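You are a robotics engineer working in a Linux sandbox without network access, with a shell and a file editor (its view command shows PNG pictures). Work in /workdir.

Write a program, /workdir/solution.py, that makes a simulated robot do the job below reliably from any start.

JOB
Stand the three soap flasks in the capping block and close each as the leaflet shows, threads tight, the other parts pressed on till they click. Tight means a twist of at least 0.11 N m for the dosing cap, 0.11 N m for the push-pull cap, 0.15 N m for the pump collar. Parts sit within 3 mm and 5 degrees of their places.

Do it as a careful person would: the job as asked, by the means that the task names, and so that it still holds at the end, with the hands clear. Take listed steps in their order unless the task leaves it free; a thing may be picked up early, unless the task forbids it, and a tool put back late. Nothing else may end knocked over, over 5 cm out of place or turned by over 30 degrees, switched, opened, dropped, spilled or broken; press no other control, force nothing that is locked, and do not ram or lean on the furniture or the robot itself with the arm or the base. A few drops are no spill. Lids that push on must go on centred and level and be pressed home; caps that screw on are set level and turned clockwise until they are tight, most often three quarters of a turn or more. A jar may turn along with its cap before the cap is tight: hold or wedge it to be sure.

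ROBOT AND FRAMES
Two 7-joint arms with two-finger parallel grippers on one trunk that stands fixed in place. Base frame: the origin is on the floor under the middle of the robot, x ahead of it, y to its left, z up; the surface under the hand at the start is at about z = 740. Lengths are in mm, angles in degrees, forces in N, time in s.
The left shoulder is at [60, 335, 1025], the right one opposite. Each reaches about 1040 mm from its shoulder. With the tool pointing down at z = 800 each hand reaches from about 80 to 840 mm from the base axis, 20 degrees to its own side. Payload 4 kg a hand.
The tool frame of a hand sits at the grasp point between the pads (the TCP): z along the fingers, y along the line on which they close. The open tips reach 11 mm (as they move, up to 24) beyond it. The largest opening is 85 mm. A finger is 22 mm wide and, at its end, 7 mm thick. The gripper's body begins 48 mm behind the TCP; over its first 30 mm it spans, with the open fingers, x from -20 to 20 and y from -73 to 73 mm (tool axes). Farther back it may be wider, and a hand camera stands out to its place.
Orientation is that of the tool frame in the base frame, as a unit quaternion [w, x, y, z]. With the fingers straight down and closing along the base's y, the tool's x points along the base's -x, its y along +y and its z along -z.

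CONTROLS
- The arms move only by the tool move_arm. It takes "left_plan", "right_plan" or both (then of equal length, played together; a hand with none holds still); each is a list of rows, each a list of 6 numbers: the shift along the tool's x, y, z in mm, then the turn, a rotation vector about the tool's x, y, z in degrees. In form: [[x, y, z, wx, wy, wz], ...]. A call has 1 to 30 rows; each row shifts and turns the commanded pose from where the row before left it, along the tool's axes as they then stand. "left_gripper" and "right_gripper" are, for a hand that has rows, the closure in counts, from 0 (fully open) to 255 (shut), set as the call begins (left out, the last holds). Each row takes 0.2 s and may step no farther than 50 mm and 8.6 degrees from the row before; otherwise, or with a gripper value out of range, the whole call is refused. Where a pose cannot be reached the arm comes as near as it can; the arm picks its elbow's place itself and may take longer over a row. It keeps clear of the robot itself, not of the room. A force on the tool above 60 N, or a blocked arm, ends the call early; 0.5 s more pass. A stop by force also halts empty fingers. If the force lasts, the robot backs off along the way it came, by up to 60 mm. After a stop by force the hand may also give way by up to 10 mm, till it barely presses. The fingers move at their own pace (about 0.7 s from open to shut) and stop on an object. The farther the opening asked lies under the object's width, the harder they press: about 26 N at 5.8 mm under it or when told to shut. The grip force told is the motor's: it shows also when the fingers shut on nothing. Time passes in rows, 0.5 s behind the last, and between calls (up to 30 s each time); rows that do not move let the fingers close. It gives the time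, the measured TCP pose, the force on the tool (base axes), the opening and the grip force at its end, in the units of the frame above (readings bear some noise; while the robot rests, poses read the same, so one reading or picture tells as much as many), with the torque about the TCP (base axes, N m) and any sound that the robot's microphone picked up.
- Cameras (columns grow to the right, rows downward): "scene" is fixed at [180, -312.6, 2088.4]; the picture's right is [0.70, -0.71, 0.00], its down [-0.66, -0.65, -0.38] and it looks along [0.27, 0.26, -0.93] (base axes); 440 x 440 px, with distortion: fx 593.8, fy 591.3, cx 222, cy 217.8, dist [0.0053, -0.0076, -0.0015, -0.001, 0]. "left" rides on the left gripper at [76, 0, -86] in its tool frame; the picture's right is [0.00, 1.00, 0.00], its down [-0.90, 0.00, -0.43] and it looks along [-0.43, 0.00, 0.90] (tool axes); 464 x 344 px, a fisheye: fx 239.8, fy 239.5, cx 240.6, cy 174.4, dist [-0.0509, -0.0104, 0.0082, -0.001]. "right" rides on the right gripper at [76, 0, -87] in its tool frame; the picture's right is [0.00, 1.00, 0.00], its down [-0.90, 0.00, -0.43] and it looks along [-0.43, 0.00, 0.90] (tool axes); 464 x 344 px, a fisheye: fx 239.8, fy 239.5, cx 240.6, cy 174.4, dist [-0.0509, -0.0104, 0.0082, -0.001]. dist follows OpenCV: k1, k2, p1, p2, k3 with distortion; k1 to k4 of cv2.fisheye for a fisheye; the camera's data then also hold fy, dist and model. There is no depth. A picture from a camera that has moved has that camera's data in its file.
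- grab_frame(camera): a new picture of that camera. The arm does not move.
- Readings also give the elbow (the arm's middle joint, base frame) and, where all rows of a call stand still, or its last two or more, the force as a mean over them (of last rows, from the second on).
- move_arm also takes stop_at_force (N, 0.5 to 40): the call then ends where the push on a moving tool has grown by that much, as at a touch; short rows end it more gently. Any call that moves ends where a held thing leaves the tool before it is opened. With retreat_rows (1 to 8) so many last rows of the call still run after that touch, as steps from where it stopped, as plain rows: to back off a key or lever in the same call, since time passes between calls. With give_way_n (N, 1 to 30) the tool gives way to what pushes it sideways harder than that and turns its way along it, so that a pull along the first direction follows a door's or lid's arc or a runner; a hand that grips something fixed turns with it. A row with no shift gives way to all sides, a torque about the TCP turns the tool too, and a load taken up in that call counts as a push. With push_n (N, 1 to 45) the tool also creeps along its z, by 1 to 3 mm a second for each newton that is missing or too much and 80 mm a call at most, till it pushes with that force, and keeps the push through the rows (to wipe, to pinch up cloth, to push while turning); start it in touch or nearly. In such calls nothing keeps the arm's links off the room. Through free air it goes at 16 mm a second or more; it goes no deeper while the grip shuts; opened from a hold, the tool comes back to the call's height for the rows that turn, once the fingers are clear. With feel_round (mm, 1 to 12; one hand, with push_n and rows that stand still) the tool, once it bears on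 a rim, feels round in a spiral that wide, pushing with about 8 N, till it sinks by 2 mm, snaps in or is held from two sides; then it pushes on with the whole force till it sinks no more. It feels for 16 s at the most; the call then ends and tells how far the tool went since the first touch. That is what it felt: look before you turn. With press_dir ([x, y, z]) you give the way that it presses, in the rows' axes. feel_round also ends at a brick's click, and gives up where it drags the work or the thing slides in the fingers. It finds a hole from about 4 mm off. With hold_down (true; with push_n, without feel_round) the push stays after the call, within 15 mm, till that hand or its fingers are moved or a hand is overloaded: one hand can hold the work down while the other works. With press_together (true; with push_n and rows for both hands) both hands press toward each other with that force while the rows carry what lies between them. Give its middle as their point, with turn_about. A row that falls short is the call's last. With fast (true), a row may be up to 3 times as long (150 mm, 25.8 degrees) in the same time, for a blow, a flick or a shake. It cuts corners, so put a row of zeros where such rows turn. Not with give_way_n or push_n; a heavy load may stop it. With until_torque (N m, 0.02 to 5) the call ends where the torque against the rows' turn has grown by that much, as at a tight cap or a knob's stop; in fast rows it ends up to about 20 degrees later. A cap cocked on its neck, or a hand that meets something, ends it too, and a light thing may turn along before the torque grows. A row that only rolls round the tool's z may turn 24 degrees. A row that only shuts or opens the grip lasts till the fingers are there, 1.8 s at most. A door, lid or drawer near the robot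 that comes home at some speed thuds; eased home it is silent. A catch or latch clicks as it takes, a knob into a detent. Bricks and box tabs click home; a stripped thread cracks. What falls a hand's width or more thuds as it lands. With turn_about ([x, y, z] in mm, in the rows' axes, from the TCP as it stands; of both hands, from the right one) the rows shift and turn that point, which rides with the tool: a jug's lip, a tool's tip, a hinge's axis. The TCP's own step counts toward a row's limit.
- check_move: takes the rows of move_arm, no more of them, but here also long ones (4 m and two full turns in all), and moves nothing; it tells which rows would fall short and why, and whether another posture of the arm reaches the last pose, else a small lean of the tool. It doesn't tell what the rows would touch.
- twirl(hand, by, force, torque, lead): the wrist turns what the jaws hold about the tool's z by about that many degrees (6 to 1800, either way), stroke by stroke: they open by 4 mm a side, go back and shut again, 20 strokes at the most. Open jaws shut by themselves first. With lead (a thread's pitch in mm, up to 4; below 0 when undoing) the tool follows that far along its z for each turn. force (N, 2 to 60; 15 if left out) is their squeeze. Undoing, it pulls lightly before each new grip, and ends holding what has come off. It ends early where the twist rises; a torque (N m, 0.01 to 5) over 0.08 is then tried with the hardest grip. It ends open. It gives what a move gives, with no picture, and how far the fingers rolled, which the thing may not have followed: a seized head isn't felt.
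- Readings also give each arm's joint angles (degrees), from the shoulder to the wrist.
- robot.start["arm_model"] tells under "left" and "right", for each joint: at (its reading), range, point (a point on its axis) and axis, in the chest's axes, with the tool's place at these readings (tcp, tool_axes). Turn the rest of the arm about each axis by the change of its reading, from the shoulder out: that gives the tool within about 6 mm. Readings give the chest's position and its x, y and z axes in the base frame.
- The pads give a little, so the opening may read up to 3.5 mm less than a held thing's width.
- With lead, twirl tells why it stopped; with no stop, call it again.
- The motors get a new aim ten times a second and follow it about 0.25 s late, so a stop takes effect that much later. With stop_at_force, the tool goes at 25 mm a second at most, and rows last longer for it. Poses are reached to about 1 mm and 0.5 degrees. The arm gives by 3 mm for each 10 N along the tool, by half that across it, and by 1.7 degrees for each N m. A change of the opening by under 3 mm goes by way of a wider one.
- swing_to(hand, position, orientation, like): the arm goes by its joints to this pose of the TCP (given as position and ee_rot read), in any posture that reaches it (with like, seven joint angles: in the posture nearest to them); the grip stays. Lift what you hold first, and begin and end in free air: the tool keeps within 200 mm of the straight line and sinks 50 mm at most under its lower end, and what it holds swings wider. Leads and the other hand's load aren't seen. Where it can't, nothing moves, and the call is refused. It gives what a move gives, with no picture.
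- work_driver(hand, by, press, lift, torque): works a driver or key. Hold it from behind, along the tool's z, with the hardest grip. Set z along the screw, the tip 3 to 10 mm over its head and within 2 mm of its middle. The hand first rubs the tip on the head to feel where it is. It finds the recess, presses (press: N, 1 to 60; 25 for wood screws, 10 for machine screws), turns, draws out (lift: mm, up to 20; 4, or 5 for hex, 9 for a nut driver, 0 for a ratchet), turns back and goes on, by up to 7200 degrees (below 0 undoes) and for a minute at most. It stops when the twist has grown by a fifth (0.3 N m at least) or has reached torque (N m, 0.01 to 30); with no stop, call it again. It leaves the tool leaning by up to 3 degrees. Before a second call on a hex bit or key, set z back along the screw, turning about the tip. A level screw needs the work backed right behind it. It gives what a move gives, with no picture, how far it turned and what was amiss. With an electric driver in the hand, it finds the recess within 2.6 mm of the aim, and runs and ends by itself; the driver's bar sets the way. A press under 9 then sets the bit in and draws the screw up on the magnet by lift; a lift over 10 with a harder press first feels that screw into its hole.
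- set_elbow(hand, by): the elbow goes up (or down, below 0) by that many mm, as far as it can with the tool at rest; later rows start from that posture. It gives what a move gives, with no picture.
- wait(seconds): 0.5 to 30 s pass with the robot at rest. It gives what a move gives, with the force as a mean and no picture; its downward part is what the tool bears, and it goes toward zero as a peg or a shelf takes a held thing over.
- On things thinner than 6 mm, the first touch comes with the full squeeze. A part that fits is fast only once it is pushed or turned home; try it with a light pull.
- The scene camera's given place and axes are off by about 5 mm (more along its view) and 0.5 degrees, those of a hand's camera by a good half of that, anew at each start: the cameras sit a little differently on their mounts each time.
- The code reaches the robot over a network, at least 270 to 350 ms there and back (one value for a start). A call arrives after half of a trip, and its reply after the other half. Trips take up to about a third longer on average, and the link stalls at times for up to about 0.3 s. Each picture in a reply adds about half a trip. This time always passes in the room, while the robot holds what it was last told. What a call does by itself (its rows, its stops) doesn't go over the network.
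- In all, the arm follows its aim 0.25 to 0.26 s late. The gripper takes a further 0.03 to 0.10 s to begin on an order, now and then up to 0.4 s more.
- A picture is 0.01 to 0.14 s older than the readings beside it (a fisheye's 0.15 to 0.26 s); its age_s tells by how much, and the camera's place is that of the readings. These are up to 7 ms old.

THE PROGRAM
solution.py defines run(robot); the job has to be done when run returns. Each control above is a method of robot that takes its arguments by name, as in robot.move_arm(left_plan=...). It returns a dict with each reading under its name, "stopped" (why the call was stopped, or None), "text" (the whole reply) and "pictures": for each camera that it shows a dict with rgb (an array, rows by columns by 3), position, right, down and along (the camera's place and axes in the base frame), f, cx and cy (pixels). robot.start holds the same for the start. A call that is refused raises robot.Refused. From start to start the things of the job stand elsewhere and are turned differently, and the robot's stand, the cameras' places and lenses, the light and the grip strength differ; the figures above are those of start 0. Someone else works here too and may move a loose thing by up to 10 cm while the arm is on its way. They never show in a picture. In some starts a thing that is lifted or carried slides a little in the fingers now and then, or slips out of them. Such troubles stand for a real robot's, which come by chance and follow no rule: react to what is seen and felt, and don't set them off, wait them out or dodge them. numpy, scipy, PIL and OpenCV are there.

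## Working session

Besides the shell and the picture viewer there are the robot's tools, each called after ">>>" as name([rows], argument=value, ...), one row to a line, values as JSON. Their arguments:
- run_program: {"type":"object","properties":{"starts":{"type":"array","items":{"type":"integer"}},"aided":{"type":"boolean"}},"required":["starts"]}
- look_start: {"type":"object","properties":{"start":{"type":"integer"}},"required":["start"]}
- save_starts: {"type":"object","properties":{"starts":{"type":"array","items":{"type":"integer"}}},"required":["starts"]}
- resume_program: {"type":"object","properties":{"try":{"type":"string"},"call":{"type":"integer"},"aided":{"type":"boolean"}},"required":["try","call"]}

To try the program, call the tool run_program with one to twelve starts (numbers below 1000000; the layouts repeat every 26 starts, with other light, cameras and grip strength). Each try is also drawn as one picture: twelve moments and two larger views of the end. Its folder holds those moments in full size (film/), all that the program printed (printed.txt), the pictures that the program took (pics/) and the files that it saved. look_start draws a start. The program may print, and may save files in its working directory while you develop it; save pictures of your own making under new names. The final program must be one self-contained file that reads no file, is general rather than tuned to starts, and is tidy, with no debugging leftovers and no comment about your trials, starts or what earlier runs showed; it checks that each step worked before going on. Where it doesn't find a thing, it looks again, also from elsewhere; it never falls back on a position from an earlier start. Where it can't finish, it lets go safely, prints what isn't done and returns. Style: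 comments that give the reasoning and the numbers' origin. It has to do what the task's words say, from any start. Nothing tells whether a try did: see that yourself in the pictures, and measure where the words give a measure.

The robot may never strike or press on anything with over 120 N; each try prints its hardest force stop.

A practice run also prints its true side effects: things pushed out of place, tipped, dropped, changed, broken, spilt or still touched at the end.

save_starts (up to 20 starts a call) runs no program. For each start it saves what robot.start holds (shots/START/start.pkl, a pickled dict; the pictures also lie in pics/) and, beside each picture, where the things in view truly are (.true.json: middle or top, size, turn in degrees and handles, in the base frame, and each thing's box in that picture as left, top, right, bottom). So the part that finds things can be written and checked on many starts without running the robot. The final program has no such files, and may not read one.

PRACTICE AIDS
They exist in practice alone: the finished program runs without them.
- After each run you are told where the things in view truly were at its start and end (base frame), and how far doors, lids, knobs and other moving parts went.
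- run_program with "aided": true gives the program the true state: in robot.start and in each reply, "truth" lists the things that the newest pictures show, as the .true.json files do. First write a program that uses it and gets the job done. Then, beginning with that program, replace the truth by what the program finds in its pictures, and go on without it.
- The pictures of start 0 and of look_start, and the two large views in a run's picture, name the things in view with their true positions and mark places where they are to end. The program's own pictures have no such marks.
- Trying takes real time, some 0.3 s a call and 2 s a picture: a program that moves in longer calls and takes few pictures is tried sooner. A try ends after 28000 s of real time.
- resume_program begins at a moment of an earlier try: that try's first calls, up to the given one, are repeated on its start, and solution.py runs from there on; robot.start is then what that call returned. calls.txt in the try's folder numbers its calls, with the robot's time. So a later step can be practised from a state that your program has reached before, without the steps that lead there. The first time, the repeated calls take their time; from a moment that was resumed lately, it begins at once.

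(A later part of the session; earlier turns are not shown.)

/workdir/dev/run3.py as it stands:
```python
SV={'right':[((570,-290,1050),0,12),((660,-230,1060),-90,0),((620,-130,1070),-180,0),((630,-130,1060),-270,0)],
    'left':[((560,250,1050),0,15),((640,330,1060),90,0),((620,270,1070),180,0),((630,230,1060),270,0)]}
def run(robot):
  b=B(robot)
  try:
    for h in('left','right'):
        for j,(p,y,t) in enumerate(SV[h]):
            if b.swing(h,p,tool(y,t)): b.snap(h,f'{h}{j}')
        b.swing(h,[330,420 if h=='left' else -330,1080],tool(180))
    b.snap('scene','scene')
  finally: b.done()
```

View /workdir/dev/a.png

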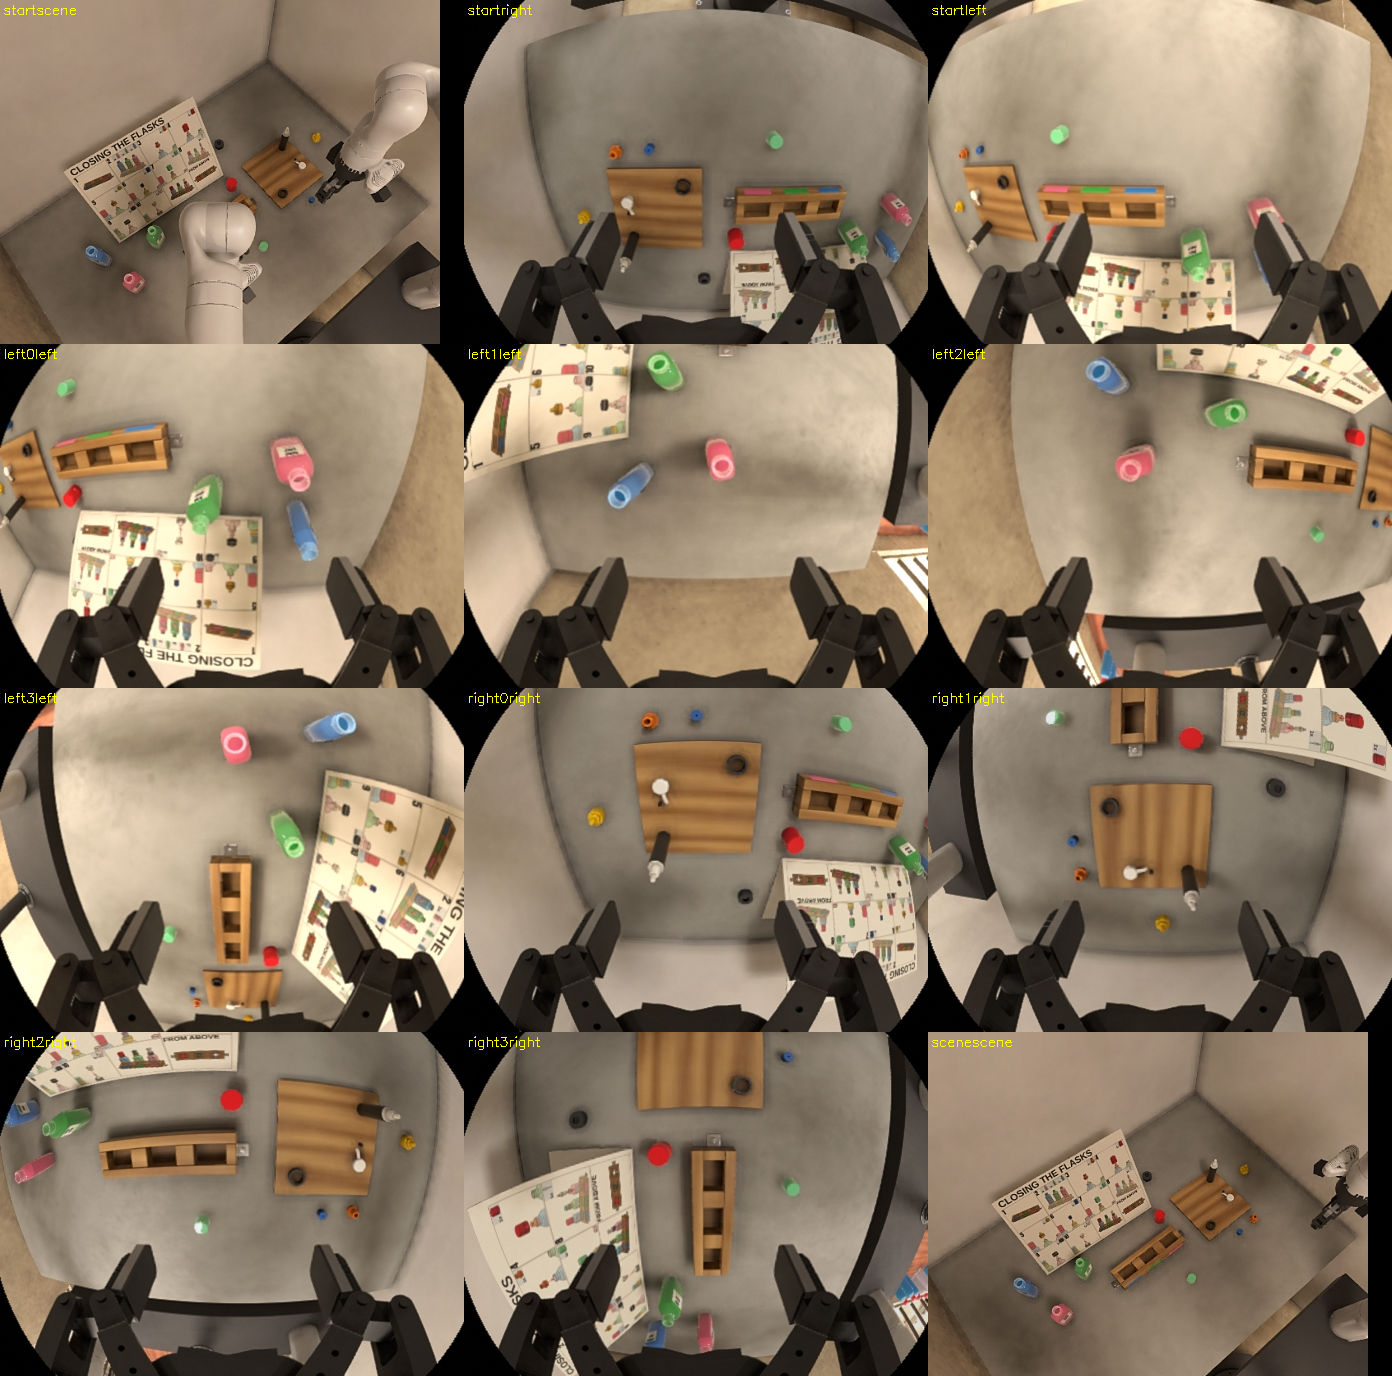

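```bash
cd /workdir && sed -i "s/((640,330,1060),90,0),((620,270,1070),180,0),((630,230,1060),270,0)/((640,200,1060),90,0),((620,280,1070),180,0),((630,290,1060),270,0)/" dev/run3.py && cat dev/model.py dev/base.py dev/exp.py dev/run3.py > solution.py
```

```text
(no output)
```

>>> run_program(starts=[4,5,6,7,8,9,10,11,12,13,14], aided=true)

```text
start 4: the program ran to its end; ended at 58 s after 19 calls; force stops 0; side effects: none; picture: runs/019_start4/film.png
truly, at the start (base frame, mm): laundry soap flask middle [691.0, 201.0, 800.0], turned -111.0 degrees; dish soap flask middle [629.0, 404.0, 800.0], turned -145.0 degrees; hand soap flask middle [587.0, 129.0, 800.0], turned 122.0 degrees; pump body middle [794.0, -385.0, 811.0], turned -94.0 degrees; pouring insert middle [616.0, 33.0, 753.0], turned 45.0 degrees; dosing cap middle [796.0, -113.0, 760.0], turned 96.0 degrees; push-pull cap middle [531.0, -295.0, 758.0], turned 177.0 degrees; push-pull nozzle middle [524.0, -23.0, 749.0], turned 117.0 degrees; dust cover middle [753.0, -257.0, 764.0], turned 179.0 degrees; pump collar middle [888.0, -263.0, 749.0], turned -76.0 degrees; pump head middle [682.0, -284.0, 762.0], turned -89.0 degrees; closure board middle [731.0, -318.0, 789.0], turned -94.0 degrees
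truly, at the end (base frame, mm): laundry soap flask middle [691.0, 201.0, 800.0], turned -111.0 degrees; dish soap flask middle [629.0, 404.0, 800.0], turned -145.0 degrees; hand soap flask middle [587.0, 129.0, 800.0], turned 122.0 degrees; pump body middle [794.0, -385.0, 811.0], turned -94.0 degrees; pouring insert middle [616.0, 33.0, 753.0], turned 45.0 degrees; dosing cap middle [796.0, -113.0, 760.0], turned 96.0 degrees; push-pull cap middle [531.0, -295.0, 758.0], turned 177.0 degrees; push-pull nozzle middle [524.0, -23.0, 749.0], turned 117.0 degrees; dust cover middle [753.0, -257.0, 764.0], turned 179.0 degrees; pump collar middle [888.0, -263.0, 749.0], turned -76.0 degrees; pump head middle [682.0, -284.0, 762.0], turned -89.0 degrees

start 5: the program ran to its end; ended at 64 s after 19 calls; force stops 0; side effects: none; picture: runs/019_start5/film.png
truly, at the start (base frame, mm): laundry soap flask middle [672.0, 270.0, 800.0], turned -123.0 degrees; dish soap flask middle [714.0, 442.0, 800.0], turned -149.0 degrees; hand soap flask middle [421.0, 321.0, 800.0], turned -145.0 degrees; pump body middle [746.0, -318.0, 811.0], turned -93.0 degrees; pouring insert middle [579.0, 114.0, 753.0], turned -112.0 degrees; dosing cap middle [587.0, -334.0, 770.0], turned 110.0 degrees; push-pull cap middle [895.0, -388.0, 758.0], turned -26.0 degrees; push-pull nozzle middle [928.0, -202.0, 749.0], turned 176.0 degrees; dust cover middle [583.0, 18.0, 754.0], turned -16.0 degrees; pump collar middle [485.0, -289.0, 749.0], turned -147.0 degrees; pump head middle [638.0, -112.0, 752.0], turned -123.0 degrees; closure board middle [681.0, -253.0, 789.0], turned -93.0 degrees
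truly, at the end (base frame, mm): laundry soap flask middle [672.0, 270.0, 800.0], turned -123.0 degrees; dish soap flask middle [714.0, 442.0, 800.0], turned -149.0 degrees; hand soap flask middle [421.0, 321.0, 800.0], turned -145.0 degrees; pump body middle [746.0, -318.0, 811.0], turned -93.0 degrees; pouring insert middle [579.0, 114.0, 753.0], turned -112.0 degrees; dosing cap middle [587.0, -334.0, 770.0], turned 110.0 degrees; push-pull cap middle [895.0, -388.0, 758.0], turned -26.0 degrees; push-pull nozzle middle [928.0, -202.0, 749.0], turned 176.0 degrees; dust cover middle [583.0, 18.0, 754.0], turned -16.0 degrees; pump collar middle [485.0, -289.0, 749.0], turned -147.0 degrees; pump head middle [638.0, -112.0, 752.0], turned -123.0 degrees

start 6: the program ran to its end; ended at 56 s after 19 calls; force stops 0; side effects: none; picture: runs/019_start6/film.png
truly, at the start (base frame, mm): laundry soap flask middle [648.0, 391.0, 800.0], turned 21.0 degrees; dish soap flask middle [494.0, 226.0, 800.0], turned -126.0 degrees; hand soap flask middle [565.0, 169.0, 800.0], turned 95.0 degrees; pump body middle [737.0, -248.0, 811.0], turned -94.0 degrees; pouring insert middle [523.0, -231.0, 753.0], turned 113.0 degrees; dosing cap middle [750.0, 28.0, 760.0], turned -128.0 degrees; push-pull cap middle [943.0, -220.0, 758.0], turned -157.0 degrees; dust cover middle [542.0, -21.0, 754.0], turned -54.0 degrees; pump collar middle [536.0, 73.0, 749.0], turned 60.0 degrees; pump head middle [614.0, -253.0, 762.0], turned 118.0 degrees; closure board middle [673.0, -181.0, 789.0], turned -94.0 degrees
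truly, at the end (base frame, mm): laundry soap flask middle [648.0, 391.0, 800.0], turned 21.0 degrees; dish soap flask middle [494.0, 226.0, 800.0], turned -126.0 degrees; hand soap flask middle [565.0, 169.0, 800.0], turned 95.0 degrees; pump body middle [737.0, -248.0, 811.0], turned -94.0 degrees; pouring insert middle [523.0, -231.0, 753.0], turned 113.0 degrees; dosing cap middle [750.0, 28.0, 760.0], turned -128.0 degrees; push-pull cap middle [943.0, -220.0, 758.0], turned -157.0 degrees; push-pull nozzle middle [745.0, -30.0, 749.0], turned -42.0 degrees; dust cover middle [542.0, -21.0, 754.0], turned -54.0 degrees; pump collar middle [536.0, 73.0, 749.0], turned 60.0 degrees; pump head middle [614.0, -253.0, 762.0], turned 118.0 degrees

start 7: the program ran to its end; ended at 56 s after 19 calls; force stops 0; side effects: none; picture: runs/019_start7/film.png
truly, at the start (base frame, mm): laundry soap flask middle [670.0, 291.0, 800.0], turned -74.0 degrees; dish soap flask middle [518.0, 162.0, 800.0], turned 177.0 degrees; hand soap flask middle [674.0, 401.0, 800.0], turned 179.0 degrees; pump body middle [751.0, -359.0, 811.0], turned -90.0 degrees; pouring insert middle [702.0, -286.0, 763.0], turned 34.0 degrees; dosing cap middle [837.0, -266.0, 760.0], turned 93.0 degrees; push-pull cap middle [529.0, 47.0, 758.0], turned -120.0 degrees; push-pull nozzle middle [481.0, -322.0, 749.0], turned -137.0 degrees; dust cover middle [849.0, -332.0, 754.0], turned 27.0 degrees; pump collar middle [769.0, -103.0, 749.0], turned -167.0 degrees; pump head middle [513.0, -251.0, 752.0], turned 27.0 degrees; closure board middle [683.0, -297.0, 789.0], turned -90.0 degrees
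truly, at the end (base frame, mm): laundry soap flask middle [670.0, 291.0, 800.0], turned -74.0 degrees; dish soap flask middle [518.0, 162.0, 800.0], turned 177.0 degrees; hand soap flask middle [674.0, 401.0, 800.0], turned 179.0 degrees; pump body middle [751.0, -359.0, 811.0], turned -90.0 degrees; pouring insert middle [702.0, -286.0, 763.0], turned 34.0 degrees; dosing cap middle [837.0, -266.0, 760.0], turned 93.0 degrees; push-pull cap middle [529.0, 47.0, 758.0], turned -120.0 degrees; push-pull nozzle middle [481.0, -322.0, 749.0], turned -137.0 degrees; dust cover middle [849.0, -332.0, 754.0], turned 27.0 degrees; pump collar middle [769.0, -103.0, 749.0], turned -167.0 degrees; pump head middle [513.0, -251.0, 752.0], turned 27.0 degrees

start 8: the program ran to its end; ended at 56 s after 19 calls; force stops 0; side effects: none; picture: runs/019_start8/film.png
truly, at the start (base frame, mm): laundry soap flask middle [550.0, 255.0, 800.0], turned -136.0 degrees; dish soap flask middle [516.0, 489.0, 800.0], turned 129.0 degrees; hand soap flask middle [719.0, 423.0, 800.0], turned 44.0 degrees; pump body middle [751.0, -259.0, 811.0], turned -90.0 degrees; pouring insert middle [634.0, -70.0, 753.0], turned -35.0 degrees; dosing cap middle [572.0, 154.0, 760.0], turned -61.0 degrees; push-pull cap middle [447.0, 126.0, 758.0], turned -118.0 degrees; push-pull nozzle middle [742.0, 104.0, 749.0], turned -49.0 degrees; dust cover middle [662.0, -188.0, 764.0], turned -71.0 degrees; pump collar middle [846.0, -138.0, 749.0], turned 98.0 degrees; pump head middle [520.0, -307.0, 752.0], turned 3.0 degrees; closure board middle [683.0, -197.0, 789.0], turned -90.0 degrees
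truly, at the end (base frame, mm): laundry soap flask middle [550.0, 255.0, 800.0], turned -136.0 degrees; dish soap flask middle [516.0, 489.0, 800.0], turned 129.0 degrees; hand soap flask middle [719.0, 423.0, 800.0], turned 44.0 degrees; pump body middle [751.0, -259.0, 811.0], turned -90.0 degrees; pouring insert middle [634.0, -70.0, 753.0], turned -35.0 degrees; dosing cap middle [572.0, 154.0, 760.0], turned -61.0 degrees; push-pull cap middle [447.0, 126.0, 758.0], turned -118.0 degrees; push-pull nozzle middle [742.0, 104.0, 749.0], turned -49.0 degrees; dust cover middle [662.0, -188.0, 764.0], turned -71.0 degrees; pump collar middle [846.0, -138.0, 749.0], turned 98.0 degrees; pump head middle [520.0, -307.0, 752.0], turned 3.0 degrees

start 9: the program ran to its end; ended at 56 s after 19 calls; force stops 0; side effects: none; picture: runs/019_start9/film.png
truly, at the start (base frame, mm): laundry soap flask middle [420.0, 357.0, 800.0], turned -125.0 degrees; dish soap flask middle [760.0, 431.0, 800.0], turned -143.0 degrees; hand soap flask middle [597.0, 453.0, 800.0], turned -94.0 degrees; pump body middle [701.0, -309.0, 811.0], turned -90.0 degrees; pouring insert middle [696.0, 27.0, 753.0], turned 49.0 degrees; dosing cap middle [435.0, -168.0, 760.0], turned 16.0 degrees; push-pull cap middle [535.0, -388.0, 758.0], turned 151.0 degrees; push-pull nozzle middle [615.0, 40.0, 757.0], turned -147.0 degrees; dust cover middle [857.0, -158.0, 754.0], turned 52.0 degrees; pump collar middle [461.0, 88.0, 749.0], turned -27.0 degrees; pump head middle [693.0, -446.0, 752.0], turned -65.0 degrees; closure board middle [633.0, -247.0, 789.0], turned -90.0 degrees
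truly, at the end (base frame, mm): laundry soap flask middle [420.0, 357.0, 800.0], turned -125.0 degrees; dish soap flask middle [760.0, 431.0, 800.0], turned -143.0 degrees; hand soap flask middle [597.0, 453.0, 800.0], turned -94.0 degrees; pump body middle [701.0, -309.0, 811.0], turned -90.0 degrees; pouring insert middle [696.0, 27.0, 753.0], turned 49.0 degrees; dosing cap middle [435.0, -168.0, 760.0], turned 16.0 degrees; push-pull cap middle [535.0, -388.0, 758.0], turned 151.0 degrees; push-pull nozzle middle [615.0, 40.0, 757.0], turned -147.0 degrees; dust cover middle [857.0, -158.0, 754.0], turned 52.0 degrees; pump collar middle [461.0, 88.0, 749.0], turned -27.0 degrees; pump head middle [693.0, -446.0, 752.0], turned -65.0 degrees

start 10: the program ran to its end; ended at 56 s after 19 calls; force stops 0; side effects: none; picture: runs/019_start10/film.png
truly, at the start (base frame, mm): laundry soap flask middle [673.0, 282.0, 800.0], turned 150.0 degrees; dish soap flask middle [714.0, 545.0, 800.0], turned 98.0 degrees; hand soap flask middle [552.0, 65.0, 800.0], turned -40.0 degrees; pump body middle [715.0, -304.0, 811.0], turned -89.0 degrees; pouring insert middle [507.0, -175.0, 751.0], turned 143.0 degrees; dosing cap middle [531.0, -1.0, 760.0], turned -177.0 degrees; push-pull cap middle [633.0, -190.0, 768.0], turned -105.0 degrees; push-pull nozzle middle [733.0, 61.0, 749.0], turned -60.0 degrees; dust cover middle [752.0, -98.0, 754.0], turned 144.0 degrees; pump collar middle [642.0, -426.0, 749.0], turned 88.0 degrees; pump head middle [628.0, -333.0, 762.0], turned 97.0 degrees; closure board middle [646.0, -243.0, 789.0], turned -89.0 degrees
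truly, at the end (base frame, mm): laundry soap flask middle [673.0, 282.0, 800.0], turned 150.0 degrees; dish soap flask middle [714.0, 545.0, 800.0], turned 98.0 degrees; hand soap flask middle [552.0, 65.0, 800.0], turned -40.0 degrees; pump body middle [715.0, -304.0, 811.0], turned -89.0 degrees; pouring insert middle [507.0, -175.0, 751.0], turned 143.0 degrees; dosing cap middle [531.0, -1.0, 760.0], turned -177.0 degrees; push-pull cap middle [633.0, -190.0, 768.0], turned -105.0 degrees; push-pull nozzle middle [733.0, 61.0, 749.0], turned -60.0 degrees; dust cover middle [752.0, -98.0, 754.0], turned 144.0 degrees; pump collar middle [642.0, -426.0, 749.0], turned 88.0 degrees; pump head middle [628.0, -333.0, 762.0], turned 97.0 degrees

start 11: the program ran to its end; ended at 57 s after 19 calls; force stops 0; side effects: none; picture: runs/019_start11/film.png
truly, at the start (base frame, mm): laundry soap flask middle [675.0, 203.0, 800.0], turned -51.0 degrees; dish soap flask middle [522.0, 204.0, 800.0], turned -152.0 degrees; hand soap flask middle [556.0, 378.0, 800.0], turned -71.0 degrees; pump body middle [691.0, -347.0, 811.0], turned -86.0 degrees; pouring insert middle [466.0, -356.0, 753.0], turned -165.0 degrees; dosing cap middle [832.0, -463.0, 760.0], turned -137.0 degrees; push-pull cap middle [444.0, -49.0, 758.0], turned 91.0 degrees; push-pull nozzle middle [424.0, -413.0, 749.0], turned 154.0 degrees; dust cover middle [827.0, -330.0, 754.0], turned 98.0 degrees; pump collar middle [489.0, 9.0, 749.0], turned -64.0 degrees; pump head middle [612.0, -193.0, 762.0], turned -122.0 degrees; closure board middle [619.0, -289.0, 789.0], turned -86.0 degrees
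truly, at the end (base frame, mm): laundry soap flask middle [675.0, 203.0, 800.0], turned -51.0 degrees; dish soap flask middle [522.0, 204.0, 800.0], turned -152.0 degrees; hand soap flask middle [556.0, 378.0, 800.0], turned -71.0 degrees; pump body middle [691.0, -347.0, 811.0], turned -86.0 degrees; pouring insert middle [466.0, -356.0, 753.0], turned -165.0 degrees; dosing cap middle [832.0, -463.0, 760.0], turned -137.0 degrees; push-pull cap middle [444.0, -49.0, 758.0], turned 91.0 degrees; push-pull nozzle middle [424.0, -413.0, 749.0], turned 154.0 degrees; dust cover middle [827.0, -330.0, 754.0], turned 98.0 degrees; pump collar middle [489.0, 9.0, 749.0], turned -64.0 degrees; pump head middle [612.0, -193.0, 762.0], turned -122.0 degrees; closure board middle [619.0, -289.0, 789.0], turned -86.0 degrees

start 12: the program ran to its end; ended at 56 s after 19 calls; force stops 0; side effects: none; picture: runs/019_start12/film.png
truly, at the start (base frame, mm): laundry soap flask middle [742.0, 204.0, 800.0], turned 14.0 degrees; dish soap flask middle [539.0, 174.0, 800.0], turned 157.0 degrees; hand soap flask middle [561.0, 60.0, 800.0], turned -44.0 degrees; pump body middle [751.0, -309.0, 811.0], turned -90.0 degrees; pouring insert middle [707.0, -94.0, 753.0], turned 124.0 degrees; dosing cap middle [928.0, -297.0, 760.0], turned 31.0 degrees; push-pull cap middle [631.0, -276.0, 768.0], turned -108.0 degrees; push-pull nozzle middle [557.0, -74.0, 749.0], turned 94.0 degrees; dust cover middle [485.0, -6.0, 754.0], turned -99.0 degrees; pump collar middle [538.0, -320.0, 749.0], turned 45.0 degrees; pump head middle [771.0, -26.0, 752.0], turned -62.0 degrees; closure board middle [683.0, -247.0, 789.0], turned -90.0 degrees
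truly, at the end (base frame, mm): laundry soap flask middle [742.0, 204.0, 800.0], turned 14.0 degrees; dish soap flask middle [539.0, 174.0, 800.0], turned 157.0 degrees; hand soap flask middle [561.0, 60.0, 800.0], turned -44.0 degrees; pump body middle [751.0, -309.0, 811.0], turned -90.0 degrees; pouring insert middle [707.0, -94.0, 753.0], turned 124.0 degrees; dosing cap middle [928.0, -297.0, 760.0], turned 31.0 degrees; push-pull cap middle [631.0, -276.0, 768.0], turned -108.0 degrees; push-pull nozzle middle [557.0, -74.0, 749.0], turned 94.0 degrees; dust cover middle [485.0, -6.0, 754.0], turned -99.0 degrees; pump collar middle [538.0, -320.0, 749.0], turned 45.0 degrees; pump head middle [771.0, -26.0, 752.0], turned -62.0 degrees

start 13: the program ran to its end; ended at 93 s after 19 calls; force stops 0; side effects: none; picture: runs/019_start13/film.png
truly, at the start (base frame, mm): laundry soap flask middle [704.0, 407.0, 800.0], turned -171.0 degrees; dish soap flask middle [648.0, 519.0, 800.0], turned -113.0 degrees; hand soap flask middle [516.0, 289.0, 800.0], turned 82.0 degrees; pump body middle [768.0, -291.0, 811.0], turned -87.0 degrees; pouring insert middle [554.0, -19.0, 753.0], turned -97.0 degrees; dosing cap middle [682.0, -216.0, 770.0], turned -179.0 degrees; push-pull cap middle [768.0, 93.0, 758.0], turned -170.0 degrees; push-pull nozzle middle [790.0, -326.0, 759.0], turned -128.0 degrees; dust cover middle [500.0, 71.0, 754.0], turned -98.0 degrees; pump collar middle [583.0, 50.0, 749.0], turned -63.0 degrees; pump head middle [501.0, -156.0, 752.0], turned -137.0 degrees; closure board middle [697.0, -232.0, 789.0], turned -87.0 degrees
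truly, at the end (base frame, mm): laundry soap flask middle [704.0, 407.0, 800.0], turned -171.0 degrees; dish soap flask middle [648.0, 519.0, 800.0], turned -113.0 degrees; hand soap flask middle [516.0, 289.0, 800.0], turned 82.0 degrees; pump body middle [768.0, -291.0, 811.0], turned -87.0 degrees; pouring insert middle [554.0, -19.0, 753.0], turned -97.0 degrees; dosing cap middle [682.0, -216.0, 770.0], turned -179.0 degrees; push-pull cap middle [768.0, 93.0, 758.0], turned -170.0 degrees; push-pull nozzle middle [790.0, -326.0, 759.0], turned -128.0 degrees; dust cover middle [500.0, 71.0, 754.0], turned -98.0 degrees; pump collar middle [583.0, 50.0, 749.0], turned -63.0 degrees; pump head middle [501.0, -156.0, 752.0], turned -137.0 degrees

start 14: the program ran to its end; ended at 79 s after 19 calls; force stops 0; side effects: none; picture: runs/019_start14/film.png
truly, at the start (base frame, mm): laundry soap flask middle [664.0, 362.0, 800.0], turned 1.0 degrees; dish soap flask middle [571.0, 335.0, 800.0], turned 30.0 degrees; hand soap flask middle [420.0, 517.0, 800.0], turned 54.0 degrees; pump body middle [701.0, -259.0, 811.0], turned -90.0 degrees; pouring insert middle [504.0, -139.0, 753.0], turned -42.0 degrees; dosing cap middle [480.0, 158.0, 760.0], turned 130.0 degrees; push-pull cap middle [622.0, -45.0, 761.0], turned 142.0 degrees; push-pull nozzle middle [529.0, -192.0, 759.0], turned -26.0 degrees; dust cover middle [716.0, 22.0, 754.0], turned -126.0 degrees; pump collar middle [801.0, -172.0, 749.0], turned -113.0 degrees; pump head middle [671.0, -126.0, 762.0], turned 32.0 degrees; closure board middle [633.0, -197.0, 789.0], turned -90.0 degrees
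truly, at the end (base frame, mm): laundry soap flask middle [664.0, 362.0, 800.0], turned 1.0 degrees; dish soap flask middle [571.0, 335.0, 800.0], turned 30.0 degrees; hand soap flask middle [420.0, 517.0, 800.0], turned 54.0 degrees; pump body middle [701.0, -259.0, 811.0], turned -90.0 degrees; pouring insert middle [504.0, -139.0, 753.0], turned -42.0 degrees; dosing cap middle [480.0, 158.0, 760.0], turned 130.0 degrees; push-pull cap middle [622.0, -45.0, 761.0], turned 142.0 degrees; push-pull nozzle middle [529.0, -192.0, 759.0], turned -26.0 degrees; dust cover middle [716.0, 22.0, 754.0], turned -126.0 degrees; pump collar middle [801.0, -172.0, 749.0], turned -113.0 degrees; pump head middle [671.0, -126.0, 762.0], turned 32.0 degrees
```

```bash
cd /workdir; cat runs/019_start*/printed.txt | head
```

```text
(no output)
```

>>> run_program(starts=[15,16,17,18,19,20,21,22,23,24,25], aided=true)

```text
start 15: the program ran to its end; ended at 56 s after 19 calls; force stops 0; side effects: none; picture: runs/020_start15/film.png
truly, at the start (base frame, mm): laundry soap flask middle [582.0, 410.0, 800.0], turned -25.0 degrees; dish soap flask middle [543.0, 281.0, 800.0], turned 114.0 degrees; hand soap flask middle [691.0, 379.0, 800.0], turned 4.0 degrees; pump body middle [701.0, -259.0, 811.0], turned -90.0 degrees; pouring insert middle [513.0, -308.0, 753.0], turned 29.0 degrees; dosing cap middle [851.0, -96.0, 760.0], turned 97.0 degrees; push-pull cap middle [726.0, -341.0, 758.0], turned 118.0 degrees; push-pull nozzle middle [522.0, 82.0, 749.0], turned -162.0 degrees; dust cover middle [681.0, -8.0, 754.0], turned -157.0 degrees; pump collar middle [471.0, -232.0, 749.0], turned -119.0 degrees; pump head middle [626.0, -359.0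, 752.0], turned -31.0 degrees; closure board middle [633.0, -197.0, 789.0], turned -90.0 degrees; closure leaflet middle [867.0, 180.0, 873.0], turned -82.0 degrees
truly, at the end (base frame, mm): laundry soap flask middle [582.0, 410.0, 800.0], turned -25.0 degrees; dish soap flask middle [543.0, 281.0, 800.0], turned 114.0 degrees; hand soap flask middle [691.0, 379.0, 800.0], turned 4.0 degrees; pump body middle [701.0, -259.0, 811.0], turned -90.0 degrees; pouring insert middle [513.0, -308.0, 753.0], turned 29.0 degrees; dosing cap middle [851.0, -96.0, 760.0], turned 97.0 degrees; push-pull cap middle [726.0, -341.0, 758.0], turned 118.0 degrees; push-pull nozzle middle [522.0, 82.0, 749.0], turned -162.0 degrees; dust cover middle [681.0, -8.0, 754.0], turned -157.0 degrees; pump collar middle [471.0, -232.0, 749.0], turned -119.0 degrees; pump head middle [626.0, -359.0, 752.0], turned -31.0 degrees

start 16: the program ran to its end; ended at 57 s after 19 calls; force stops 0; side effects: none; picture: runs/020_start16/film.png
truly, at the start (base frame, mm): laundry soap flask middle [577.0, 447.0, 800.0], turned -153.0 degrees; dish soap flask middle [485.0, 349.0, 800.0], turned 5.0 degrees; hand soap flask middle [435.0, 127.0, 800.0], turned -14.0 degrees; pump body middle [623.0, -277.0, 811.0], turned -95.0 degrees; pouring insert middle [538.0, -11.0, 753.0], turned 166.0 degrees; dosing cap middle [666.0, 99.0, 760.0], turned 171.0 degrees; push-pull cap middle [522.0, -63.0, 758.0], turned -80.0 degrees; push-pull nozzle middle [401.0, 44.0, 749.0], turned -25.0 degrees; dust cover middle [885.0, -178.0, 754.0], turned -17.0 degrees; pump collar middle [770.0, -179.0, 749.0], turned -7.0 degrees; pump head middle [556.0, -138.0, 762.0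], turned -131.0 degrees; closure board middle [561.0, -209.0, 789.0], turned -95.0 degrees; closure leaflet middle [845.0, 202.0, 873.0], turned -99.0 degrees
truly, at the end (base frame, mm): laundry soap flask middle [577.0, 447.0, 800.0], turned -153.0 degrees; dish soap flask middle [485.0, 349.0, 800.0], turned 5.0 degrees; hand soap flask middle [435.0, 127.0, 800.0], turned -14.0 degrees; pump body middle [623.0, -277.0, 811.0], turned -95.0 degrees; pouring insert middle [538.0, -11.0, 753.0], turned 166.0 degrees; dosing cap middle [666.0, 99.0, 760.0], turned 171.0 degrees; push-pull cap middle [522.0, -63.0, 758.0], turned -80.0 degrees; push-pull nozzle middle [401.0, 44.0, 749.0], turned -25.0 degrees; dust cover middle [885.0, -178.0, 754.0], turned -17.0 degrees; pump collar middle [770.0, -179.0, 749.0], turned -7.0 degrees; pump head middle [556.0, -138.0, 762.0], turned -131.0 degrees; closure board middle [561.0, -209.0, 789.0], turned -95.0 degrees

start 17: the program ran to its end; ended at 55 s after 19 calls; force stops 0; side effects: none; picture: runs/020_start17/film.png
truly, at the start (base frame, mm): laundry soap flask middle [571.0, 321.0, 800.0], turned -86.0 degrees; dish soap flask middle [739.0, 331.0, 800.0], turned -47.0 degrees; hand soap flask middle [704.0, 148.0, 800.0], turned -36.0 degrees; pump body middle [698.0, -368.0, 811.0], turned -65.0 degrees; pouring insert middle [523.0, 88.0, 753.0], turned -38.0 degrees; dosing cap middle [497.0, -130.0, 760.0], turned -24.0 degrees; push-pull cap middle [829.0, -257.0, 758.0], turned -157.0 degrees; push-pull nozzle middle [529.0, -475.0, 748.0], turned -66.0 degrees; dust cover middle [564.0, -254.0, 764.0], turned 126.0 degrees; pump collar middle [748.0, -356.0, 754.0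], turned -69.0 degrees; pump head middle [743.0, -29.0, 752.0], turned -166.0 degrees; closure board middle [610.0, -341.0, 789.0], turned -65.0 degrees
truly, at the end (base frame, mm): laundry soap flask middle [571.0, 321.0, 800.0], turned -86.0 degrees; dish soap flask middle [739.0, 331.0, 800.0], turned -47.0 degrees; hand soap flask middle [704.0, 148.0, 800.0], turned -36.0 degrees; pump body middle [698.0, -368.0, 811.0], turned -65.0 degrees; pouring insert middle [523.0, 88.0, 753.0], turned -38.0 degrees; dosing cap middle [497.0, -130.0, 760.0], turned -24.0 degrees; push-pull cap middle [829.0, -257.0, 758.0], turned -157.0 degrees; push-pull nozzle middle [529.0, -475.0, 748.0], turned -66.0 degrees; dust cover middle [564.0, -254.0, 764.0], turned 126.0 degrees; pump collar middle [748.0, -356.0, 754.0], turned -69.0 degrees; pump head middle [743.0, -29.0, 752.0], turned -166.0 degrees; closure board middle [610.0, -341.0, 789.0], turned -65.0 degrees

start 18: the program ran to its end; ended at 57 s after 19 calls; force stops 0; side effects: none; picture: runs/020_start18/film.png
truly, at the start (base frame, mm): laundry soap flask middle [560.0, 263.0, 800.0], turned -35.0 degrees; dish soap flask middle [691.0, 344.0, 800.0], turned -132.0 degrees; hand soap flask middle [508.0, 70.0, 800.0], turned -121.0 degrees; pump body middle [751.0, -309.0, 811.0], turned -90.0 degrees; pouring insert middle [728.0, -13.0, 753.0], turned 162.0 degrees; dosing cap middle [688.0, -391.0, 757.0], turned 13.0 degrees; push-pull cap middle [617.0, -344.0, 768.0], turned 60.0 degrees; push-pull nozzle middle [735.0, -63.0, 749.0], turned 179.0 degrees; dust cover middle [505.0, 6.0, 754.0], turned -158.0 degrees; pump collar middle [400.0, -58.0, 749.0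], turned -60.0 degrees; pump head middle [919.0, -333.0, 752.0], turned 176.0 degrees; closure board middle [683.0, -247.0, 789.0], turned -90.0 degrees
truly, at the end (base frame, mm): laundry soap flask middle [560.0, 263.0, 800.0], turned -35.0 degrees; dish soap flask middle [691.0, 344.0, 800.0], turned -132.0 degrees; hand soap flask middle [508.0, 70.0, 800.0], turned -121.0 degrees; pump body middle [751.0, -309.0, 811.0], turned -90.0 degrees; pouring insert middle [728.0, -13.0, 753.0], turned 162.0 degrees; dosing cap middle [688.0, -391.0, 757.0], turned 13.0 degrees; push-pull cap middle [617.0, -344.0, 768.0], turned 60.0 degrees; push-pull nozzle middle [735.0, -63.0, 749.0], turned 179.0 degrees; dust cover middle [505.0, 6.0, 754.0], turned -158.0 degrees; pump collar middle [400.0, -58.0, 749.0], turned -60.0 degrees; pump head middle [919.0, -333.0, 752.0], turned 176.0 degrees

start 19: the program ran to its end; ended at 56 s after 19 calls; force stops 0; side effects: none; picture: runs/020_start19/film.png
truly, at the start (base frame, mm): laundry soap flask middle [546.0, 183.0, 800.0], turned 104.0 degrees; dish soap flask middle [730.0, 175.0, 800.0], turned 48.0 degrees; hand soap flask middle [827.0, 295.0, 800.0], turned 91.0 degrees; pump body middle [751.0, -309.0, 811.0], turned -90.0 degrees; pouring insert middle [524.0, -207.0, 753.0], turned 4.0 degrees; dosing cap middle [496.0, -282.0, 760.0], turned 14.0 degrees; push-pull cap middle [509.0, -146.0, 758.0], turned 93.0 degrees; push-pull nozzle middle [739.0, 108.0, 749.0], turned 56.0 degrees; dust cover middle [864.0, -247.0, 754.0], turned -48.0 degrees; pump collar middle [552.0, -396.0, 749.0], turned 7.0 degrees; pump head middle [648.0, -385.0, 752.0], turned -64.0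 degrees; closure board middle [683.0, -247.0, 789.0], turned -90.0 degrees
truly, at the end (base frame, mm): laundry soap flask middle [546.0, 183.0, 800.0], turned 104.0 degrees; dish soap flask middle [730.0, 175.0, 800.0], turned 48.0 degrees; hand soap flask middle [827.0, 295.0, 800.0], turned 91.0 degrees; pump body middle [751.0, -309.0, 811.0], turned -90.0 degrees; pouring insert middle [524.0, -207.0, 753.0], turned 4.0 degrees; dosing cap middle [496.0, -282.0, 760.0], turned 14.0 degrees; push-pull cap middle [509.0, -146.0, 758.0], turned 93.0 degrees; push-pull nozzle middle [739.0, 108.0, 749.0], turned 56.0 degrees; dust cover middle [864.0, -247.0, 754.0], turned -48.0 degrees; pump collar middle [552.0, -396.0, 749.0], turned 7.0 degrees; pump head middle [648.0, -385.0, 752.0], turned -64.0 degrees

start 20: the program ran to its end; ended at 57 s after 19 calls; force stops 0; side effects: none; picture: runs/020_start20/film.png
truly, at the start (base frame, mm): laundry soap flask middle [472.0, 56.0, 800.0], turned -101.0 degrees; dish soap flask middle [699.0, 246.0, 800.0], turned -124.0 degrees; hand soap flask middle [614.0, 201.0, 800.0], turned -145.0 degrees; pump body middle [701.0, -359.0, 811.0], turned -90.0 degrees; pouring insert middle [514.0, -200.0, 753.0], turned -137.0 degrees; dosing cap middle [388.0, -278.0, 760.0], turned -135.0 degrees; push-pull cap middle [612.0, -339.0, 768.0], turned 123.0 degrees; dust cover middle [695.0, -254.0, 764.0], turned 123.0 degrees; pump collar middle [762.0, -462.0, 749.0], turned -89.0 degrees; pump head middle [700.0, -45.0, 752.0], turned 32.0 degrees; closure board middle [633.0, -297.0, 789.0], turned -90.0 degrees
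truly, at the end (base frame, mm): laundry soap flask middle [472.0, 56.0, 800.0], turned -101.0 degrees; dish soap flask middle [699.0, 246.0, 800.0], turned -124.0 degrees; hand soap flask middle [614.0, 201.0, 800.0], turned -145.0 degrees; pump body middle [701.0, -359.0, 811.0], turned -90.0 degrees; pouring insert middle [514.0, -200.0, 753.0], turned -137.0 degrees; dosing cap middle [388.0, -278.0, 760.0], turned -135.0 degrees; push-pull cap middle [612.0, -339.0, 768.0], turned 123.0 degrees; push-pull nozzle middle [719.0, -124.0, 749.0], turned 135.0 degrees; dust cover middle [695.0, -254.0, 764.0], turned 123.0 degrees; pump collar middle [762.0, -462.0, 749.0], turned -89.0 degrees; pump head middle [700.0, -45.0, 752.0], turned 32.0 degrees

start 21: the program ran to its end; ended at 57 s after 19 calls; force stops 0; side effects: none; picture: runs/020_start21/film.png
truly, at the start (base frame, mm): laundry soap flask middle [553.0, 269.0, 800.0], turned -27.0 degrees; dish soap flask middle [679.0, 290.0, 800.0], turned -129.0 degrees; hand soap flask middle [575.0, 140.0, 800.0], turned -13.0 degrees; pump body middle [814.0, -402.0, 811.0], turned -106.0 degrees; pouring insert middle [575.0, 52.0, 753.0], turned 158.0 degrees; dosing cap middle [440.0, -238.0, 760.0], turned 161.0 degrees; push-pull cap middle [779.0, -245.0, 768.0], turned -154.0 degrees; push-pull nozzle middle [534.0, -287.0, 749.0], turned 75.0 degrees; dust cover middle [697.0, -364.0, 764.0], turned -40.0 degrees; pump collar middle [543.0, -180.0, 749.0], turned 137.0 degrees; pump head middle [750.0, -128.0, 752.0], turned -149.0 degrees; closure board middle [766.0, -324.0, 789.0], turned -106.0 degrees
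truly, at the end (base frame, mm): laundry soap flask middle [553.0, 269.0, 800.0], turned -27.0 degrees; dish soap flask middle [679.0, 290.0, 800.0], turned -129.0 degrees; hand soap flask middle [575.0, 140.0, 800.0], turned -13.0 degrees; pump body middle [814.0, -402.0, 811.0], turned -106.0 degrees; pouring insert middle [575.0, 52.0, 753.0], turned 158.0 degrees; dosing cap middle [440.0, -238.0, 760.0], turned 161.0 degrees; push-pull cap middle [779.0, -245.0, 768.0], turned -154.0 degrees; push-pull nozzle middle [534.0, -287.0, 749.0], turned 75.0 degrees; dust cover middle [697.0, -364.0, 764.0], turned -40.0 degrees; pump collar middle [543.0, -180.0, 749.0], turned 137.0 degrees; pump head middle [750.0, -128.0, 752.0], turned -149.0 degrees

start 22: the program ran to its end; ended at 57 s after 19 calls; force stops 0; side effects: none; picture: runs/020_start22/film.png
truly, at the start (base frame, mm): laundry soap flask middle [492.0, 119.0, 800.0], turned 29.0 degrees; dish soap flask middle [658.0, 401.0, 800.0], turned 176.0 degrees; hand soap flask middle [533.0, 367.0, 800.0], turned 127.0 degrees; pump body middle [589.0, -229.0, 811.0], turned -99.0 degrees; pouring insert middle [616.0, -323.0, 753.0], turned 79.0 degrees; dosing cap middle [526.0, -224.0, 770.0], turned 63.0 degrees; push-pull cap middle [693.0, -46.0, 758.0], turned -142.0 degrees; push-pull nozzle middle [823.0, -171.0, 749.0], turned 85.0 degrees; dust cover middle [507.0, 38.0, 754.0], turned -154.0 degrees; pump collar middle [474.0, -51.0, 759.0], turned -100.0 degrees; pump head middle [456.0, -112.0, 762.0], turned 122.0 degrees; closure board middle [532.0, -156.0, 789.0], turned -99.0 degrees
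truly, at the end (base frame, mm): laundry soap flask middle [492.0, 119.0, 800.0], turned 29.0 degrees; dish soap flask middle [658.0, 401.0, 800.0], turned 176.0 degrees; hand soap flask middle [533.0, 367.0, 800.0], turned 127.0 degrees; pump body middle [589.0, -229.0, 811.0], turned -99.0 degrees; pouring insert middle [616.0, -323.0, 753.0], turned 79.0 degrees; dosing cap middle [526.0, -224.0, 770.0], turned 63.0 degrees; push-pull cap middle [693.0, -46.0, 758.0], turned -142.0 degrees; push-pull nozzle middle [823.0, -171.0, 749.0], turned 85.0 degrees; dust cover middle [507.0, 38.0, 754.0], turned -154.0 degrees; pump collar middle [474.0, -51.0, 759.0], turned -100.0 degrees; pump head middle [456.0, -112.0, 762.0], turned 122.0 degrees; closure board middle [532.0, -156.0, 789.0], turned -99.0 degrees

start 23: the program ran to its end; ended at 58 s after 19 calls; force stops 0; side effects: none; picture: runs/020_start23/film.png
truly, at the start (base frame, mm): laundry soap flask middle [751.0, 296.0, 800.0], turned -18.0 degrees; dish soap flask middle [494.0, 260.0, 800.0], turned -104.0 degrees; hand soap flask middle [734.0, 216.0, 800.0], turned 121.0 degrees; pump body middle [782.0, -407.0, 811.0], turned -109.0 degrees; pouring insert middle [541.0, -316.0, 753.0], turned 1.0 degrees; dosing cap middle [744.0, -175.0, 757.0], turned 158.0 degrees; push-pull cap middle [526.0, -58.0, 758.0], turned -130.0 degrees; push-pull nozzle middle [759.0, -127.0, 749.0], turned -79.0 degrees; dust cover middle [481.0, -332.0, 754.0], turned 25.0 degrees; pump collar middle [552.0, -217.0, 749.0], turned -40.0 degrees; pump head middle [656.0, -288.0, 762.0], turned -113.0 degrees; closure board middle [738.0, -326.0, 789.0], turned -109.0 degrees
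truly, at the end (base frame, mm): laundry soap flask middle [751.0, 296.0, 800.0], turned -18.0 degrees; dish soap flask middle [494.0, 260.0, 800.0], turned -104.0 degrees; hand soap flask middle [734.0, 216.0, 800.0], turned 121.0 degrees; pump body middle [782.0, -407.0, 811.0], turned -109.0 degrees; pouring insert middle [541.0, -316.0, 753.0], turned 1.0 degrees; dosing cap middle [744.0, -175.0, 757.0], turned 158.0 degrees; push-pull cap middle [526.0, -58.0, 758.0], turned -130.0 degrees; push-pull nozzle middle [759.0, -127.0, 749.0], turned -79.0 degrees; dust cover middle [481.0, -332.0, 754.0], turned 25.0 degrees; pump collar middle [552.0, -217.0, 749.0], turned -40.0 degrees; pump head middle [656.0, -288.0, 762.0], turned -113.0 degrees

start 24: the program ran to its end; ended at 57 s after 19 calls; force stops 0; side effects: none; picture: runs/020_start24/film.png
truly, at the start (base frame, mm): laundry soap flask middle [630.0, 270.0, 800.0], turned -51.0 degrees; dish soap flask middle [550.0, 288.0, 800.0], turned 68.0 degrees; hand soap flask middle [755.0, 83.0, 800.0], turned 16.0 degrees; pump body middle [751.0, -319.0, 811.0], turned -90.0 degrees; pouring insert middle [545.0, -346.0, 753.0], turned 110.0 degrees; dosing cap middle [677.0, -159.0, 770.0], turned 58.0 degrees; push-pull cap middle [953.0, -258.0, 758.0], turned -79.0 degrees; push-pull nozzle middle [733.0, -70.0, 749.0], turned -29.0 degrees; dust cover middle [687.0, -428.0, 754.0], turned 113.0 degrees; pump collar middle [490.0, -106.0, 749.0], turned -138.0 degrees; pump head middle [755.0, -168.0, 762.0], turned -25.0 degrees; closure board middle [682.0, -257.0, 789.0], turned -90.0 degrees
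truly, at the end (base frame, mm): laundry soap flask middle [630.0, 270.0, 800.0], turned -51.0 degrees; dish soap flask middle [550.0, 288.0, 800.0], turned 68.0 degrees; hand soap flask middle [755.0, 83.0, 800.0], turned 16.0 degrees; pouring insert middle [545.0, -346.0, 753.0], turned 110.0 degrees; dosing cap middle [677.0, -159.0, 770.0], turned 58.0 degrees; push-pull nozzle middle [733.0, -70.0, 749.0], turned -29.0 degrees; dust cover middle [687.0, -428.0, 754.0], turned 113.0 degrees; pump collar middle [490.0, -106.0, 749.0], turned -138.0 degrees; pump head middle [755.0, -168.0, 762.0], turned -25.0 degrees

start 25: the program ran to its end; ended at 78 s after 19 calls; force stops 0; side effects: none; picture: runs/020_start25/film.png
truly, at the start (base frame, mm): laundry soap flask middle [701.0, 448.0, 800.0], turned -102.0 degrees; dish soap flask middle [550.0, 280.0, 800.0], turned -102.0 degrees; hand soap flask middle [504.0, 359.0, 800.0], turned -152.0 degrees; pump body middle [793.0, -287.0, 811.0], turned -89.0 degrees; pouring insert middle [717.0, -8.0, 753.0], turned -40.0 degrees; dosing cap middle [719.0, -226.0, 770.0], turned 128.0 degrees; push-pull cap middle [555.0, -40.0, 758.0], turned -50.0 degrees; push-pull nozzle middle [652.0, -90.0, 749.0], turned -55.0 degrees; dust cover middle [563.0, 115.0, 754.0], turned -136.0 degrees; pump collar middle [585.0, -95.0, 749.0], turned -1.0 degrees; pump head middle [505.0, -250.0, 752.0], turned -52.0 degrees; closure board middle [724.0, -226.0, 789.0], turned -89.0 degrees
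truly, at the end (base frame, mm): laundry soap flask middle [701.0, 448.0, 800.0], turned -102.0 degrees; dish soap flask middle [550.0, 280.0, 800.0], turned -102.0 degrees; hand soap flask middle [504.0, 359.0, 800.0], turned -152.0 degrees; pump body middle [793.0, -287.0, 811.0], turned -89.0 degrees; pouring insert middle [717.0, -8.0, 753.0], turned -40.0 degrees; dosing cap middle [719.0, -226.0, 770.0], turned 128.0 degrees; push-pull cap middle [555.0, -40.0, 758.0], turned -50.0 degrees; push-pull nozzle middle [652.0, -90.0, 749.0], turned -55.0 degrees; dust cover middle [563.0, 115.0, 754.0], turned -136.0 degrees; pump collar middle [585.0, -95.0, 749.0], turned -1.0 degrees; pump head middle [505.0, -250.0, 752.0], turned -52.0 degrees
```

```bash
cd /workdir && cat runs/020_start*/printed.txt | head; python - <<'EOF'
import pickle,numpy as np
for s in (13,14):
    L=pickle.load(open(f'runs/019_start{s}/log.pkl','rb'))
    print(s,[(l[0],round(l[3]['t'])) for l in L])
    print(np.round(L[0][3]['left_joint angles']),np.round(L[0][3]['right_joint angles']),L[0][3]['left_position'],L[0][3]['right_position'])
    for l in L[3:11]: print(l[0],np.round(l[3][l[1]+'_joint angles']))
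EOF
```

```text
13 [('start', 0), ('start', 0), ('start', 0), ('left0', 17), ('left1', 23), ('left2', 28), ('left3', 34), ('right0', 58), ('right1', 72), ('right2', 79), ('right3', 85), ('scene', 92)]
[   8.   30.   35.   81.  -18.   74. -152.] [ 16.  23. -23.  80.   9.  80. 141.] [543.9, 440.5, 989.3] [451.0, -89.5, 1048.3]
left0 [  8.  17.  -4.  87.   5.  61. 166.]
left1 [17. 42. 12. 42. -8. 96. 81.]
left2 [ 12.  36.  16.  52. -10.  93.   1.]
left3 [ 10.  38.  15.  51. -10.  92. -88.]
right0 [  35.   23.   44.   84.  -18.   68. -169.]
right1 [13. 45. 12. 37. -8. 99. 84.]
right2 [ 24.  42.  12.  40.  -8.  98. -16.]
right3 [  24.   44.   14.   38.  -10.   98. -105.]
14 [('start', 0), ('start', 0), ('start', 0), ('left0', 3), ('left1', 9), ('left2', 14), ('left3', 20), ('right0', 44), ('right1', 58), ('right2', 65), ('right3', 71), ('scene', 78)]
[-27.  18. -46.  82.  13.  86. 161.] [ 18.  24. -22.  79.   9.  79. 140.] [462.0, 286.0, 1096.4] [452.8, -79.6, 1041.2]
left0 [  8.  17.  -3.  87.   4.  61. 168.]
left1 [17. 42. 13. 43. -9. 96. 82.]
left2 [ 12.  36.  16.  52. -10.  93.   1.]
left3 [ 11.  38.  16.  51. -10.  93. -88.]
right0 [  35.   23.   45.   84.  -18.   68. -168.]
right1 [13. 45. 12. 37. -8. 99. 84.]
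right2 [ 24.  42.  14.  40.  -9.  98. -15.]
right3 [  24.   44.   13.   39.   -9.   98. -105.]
```

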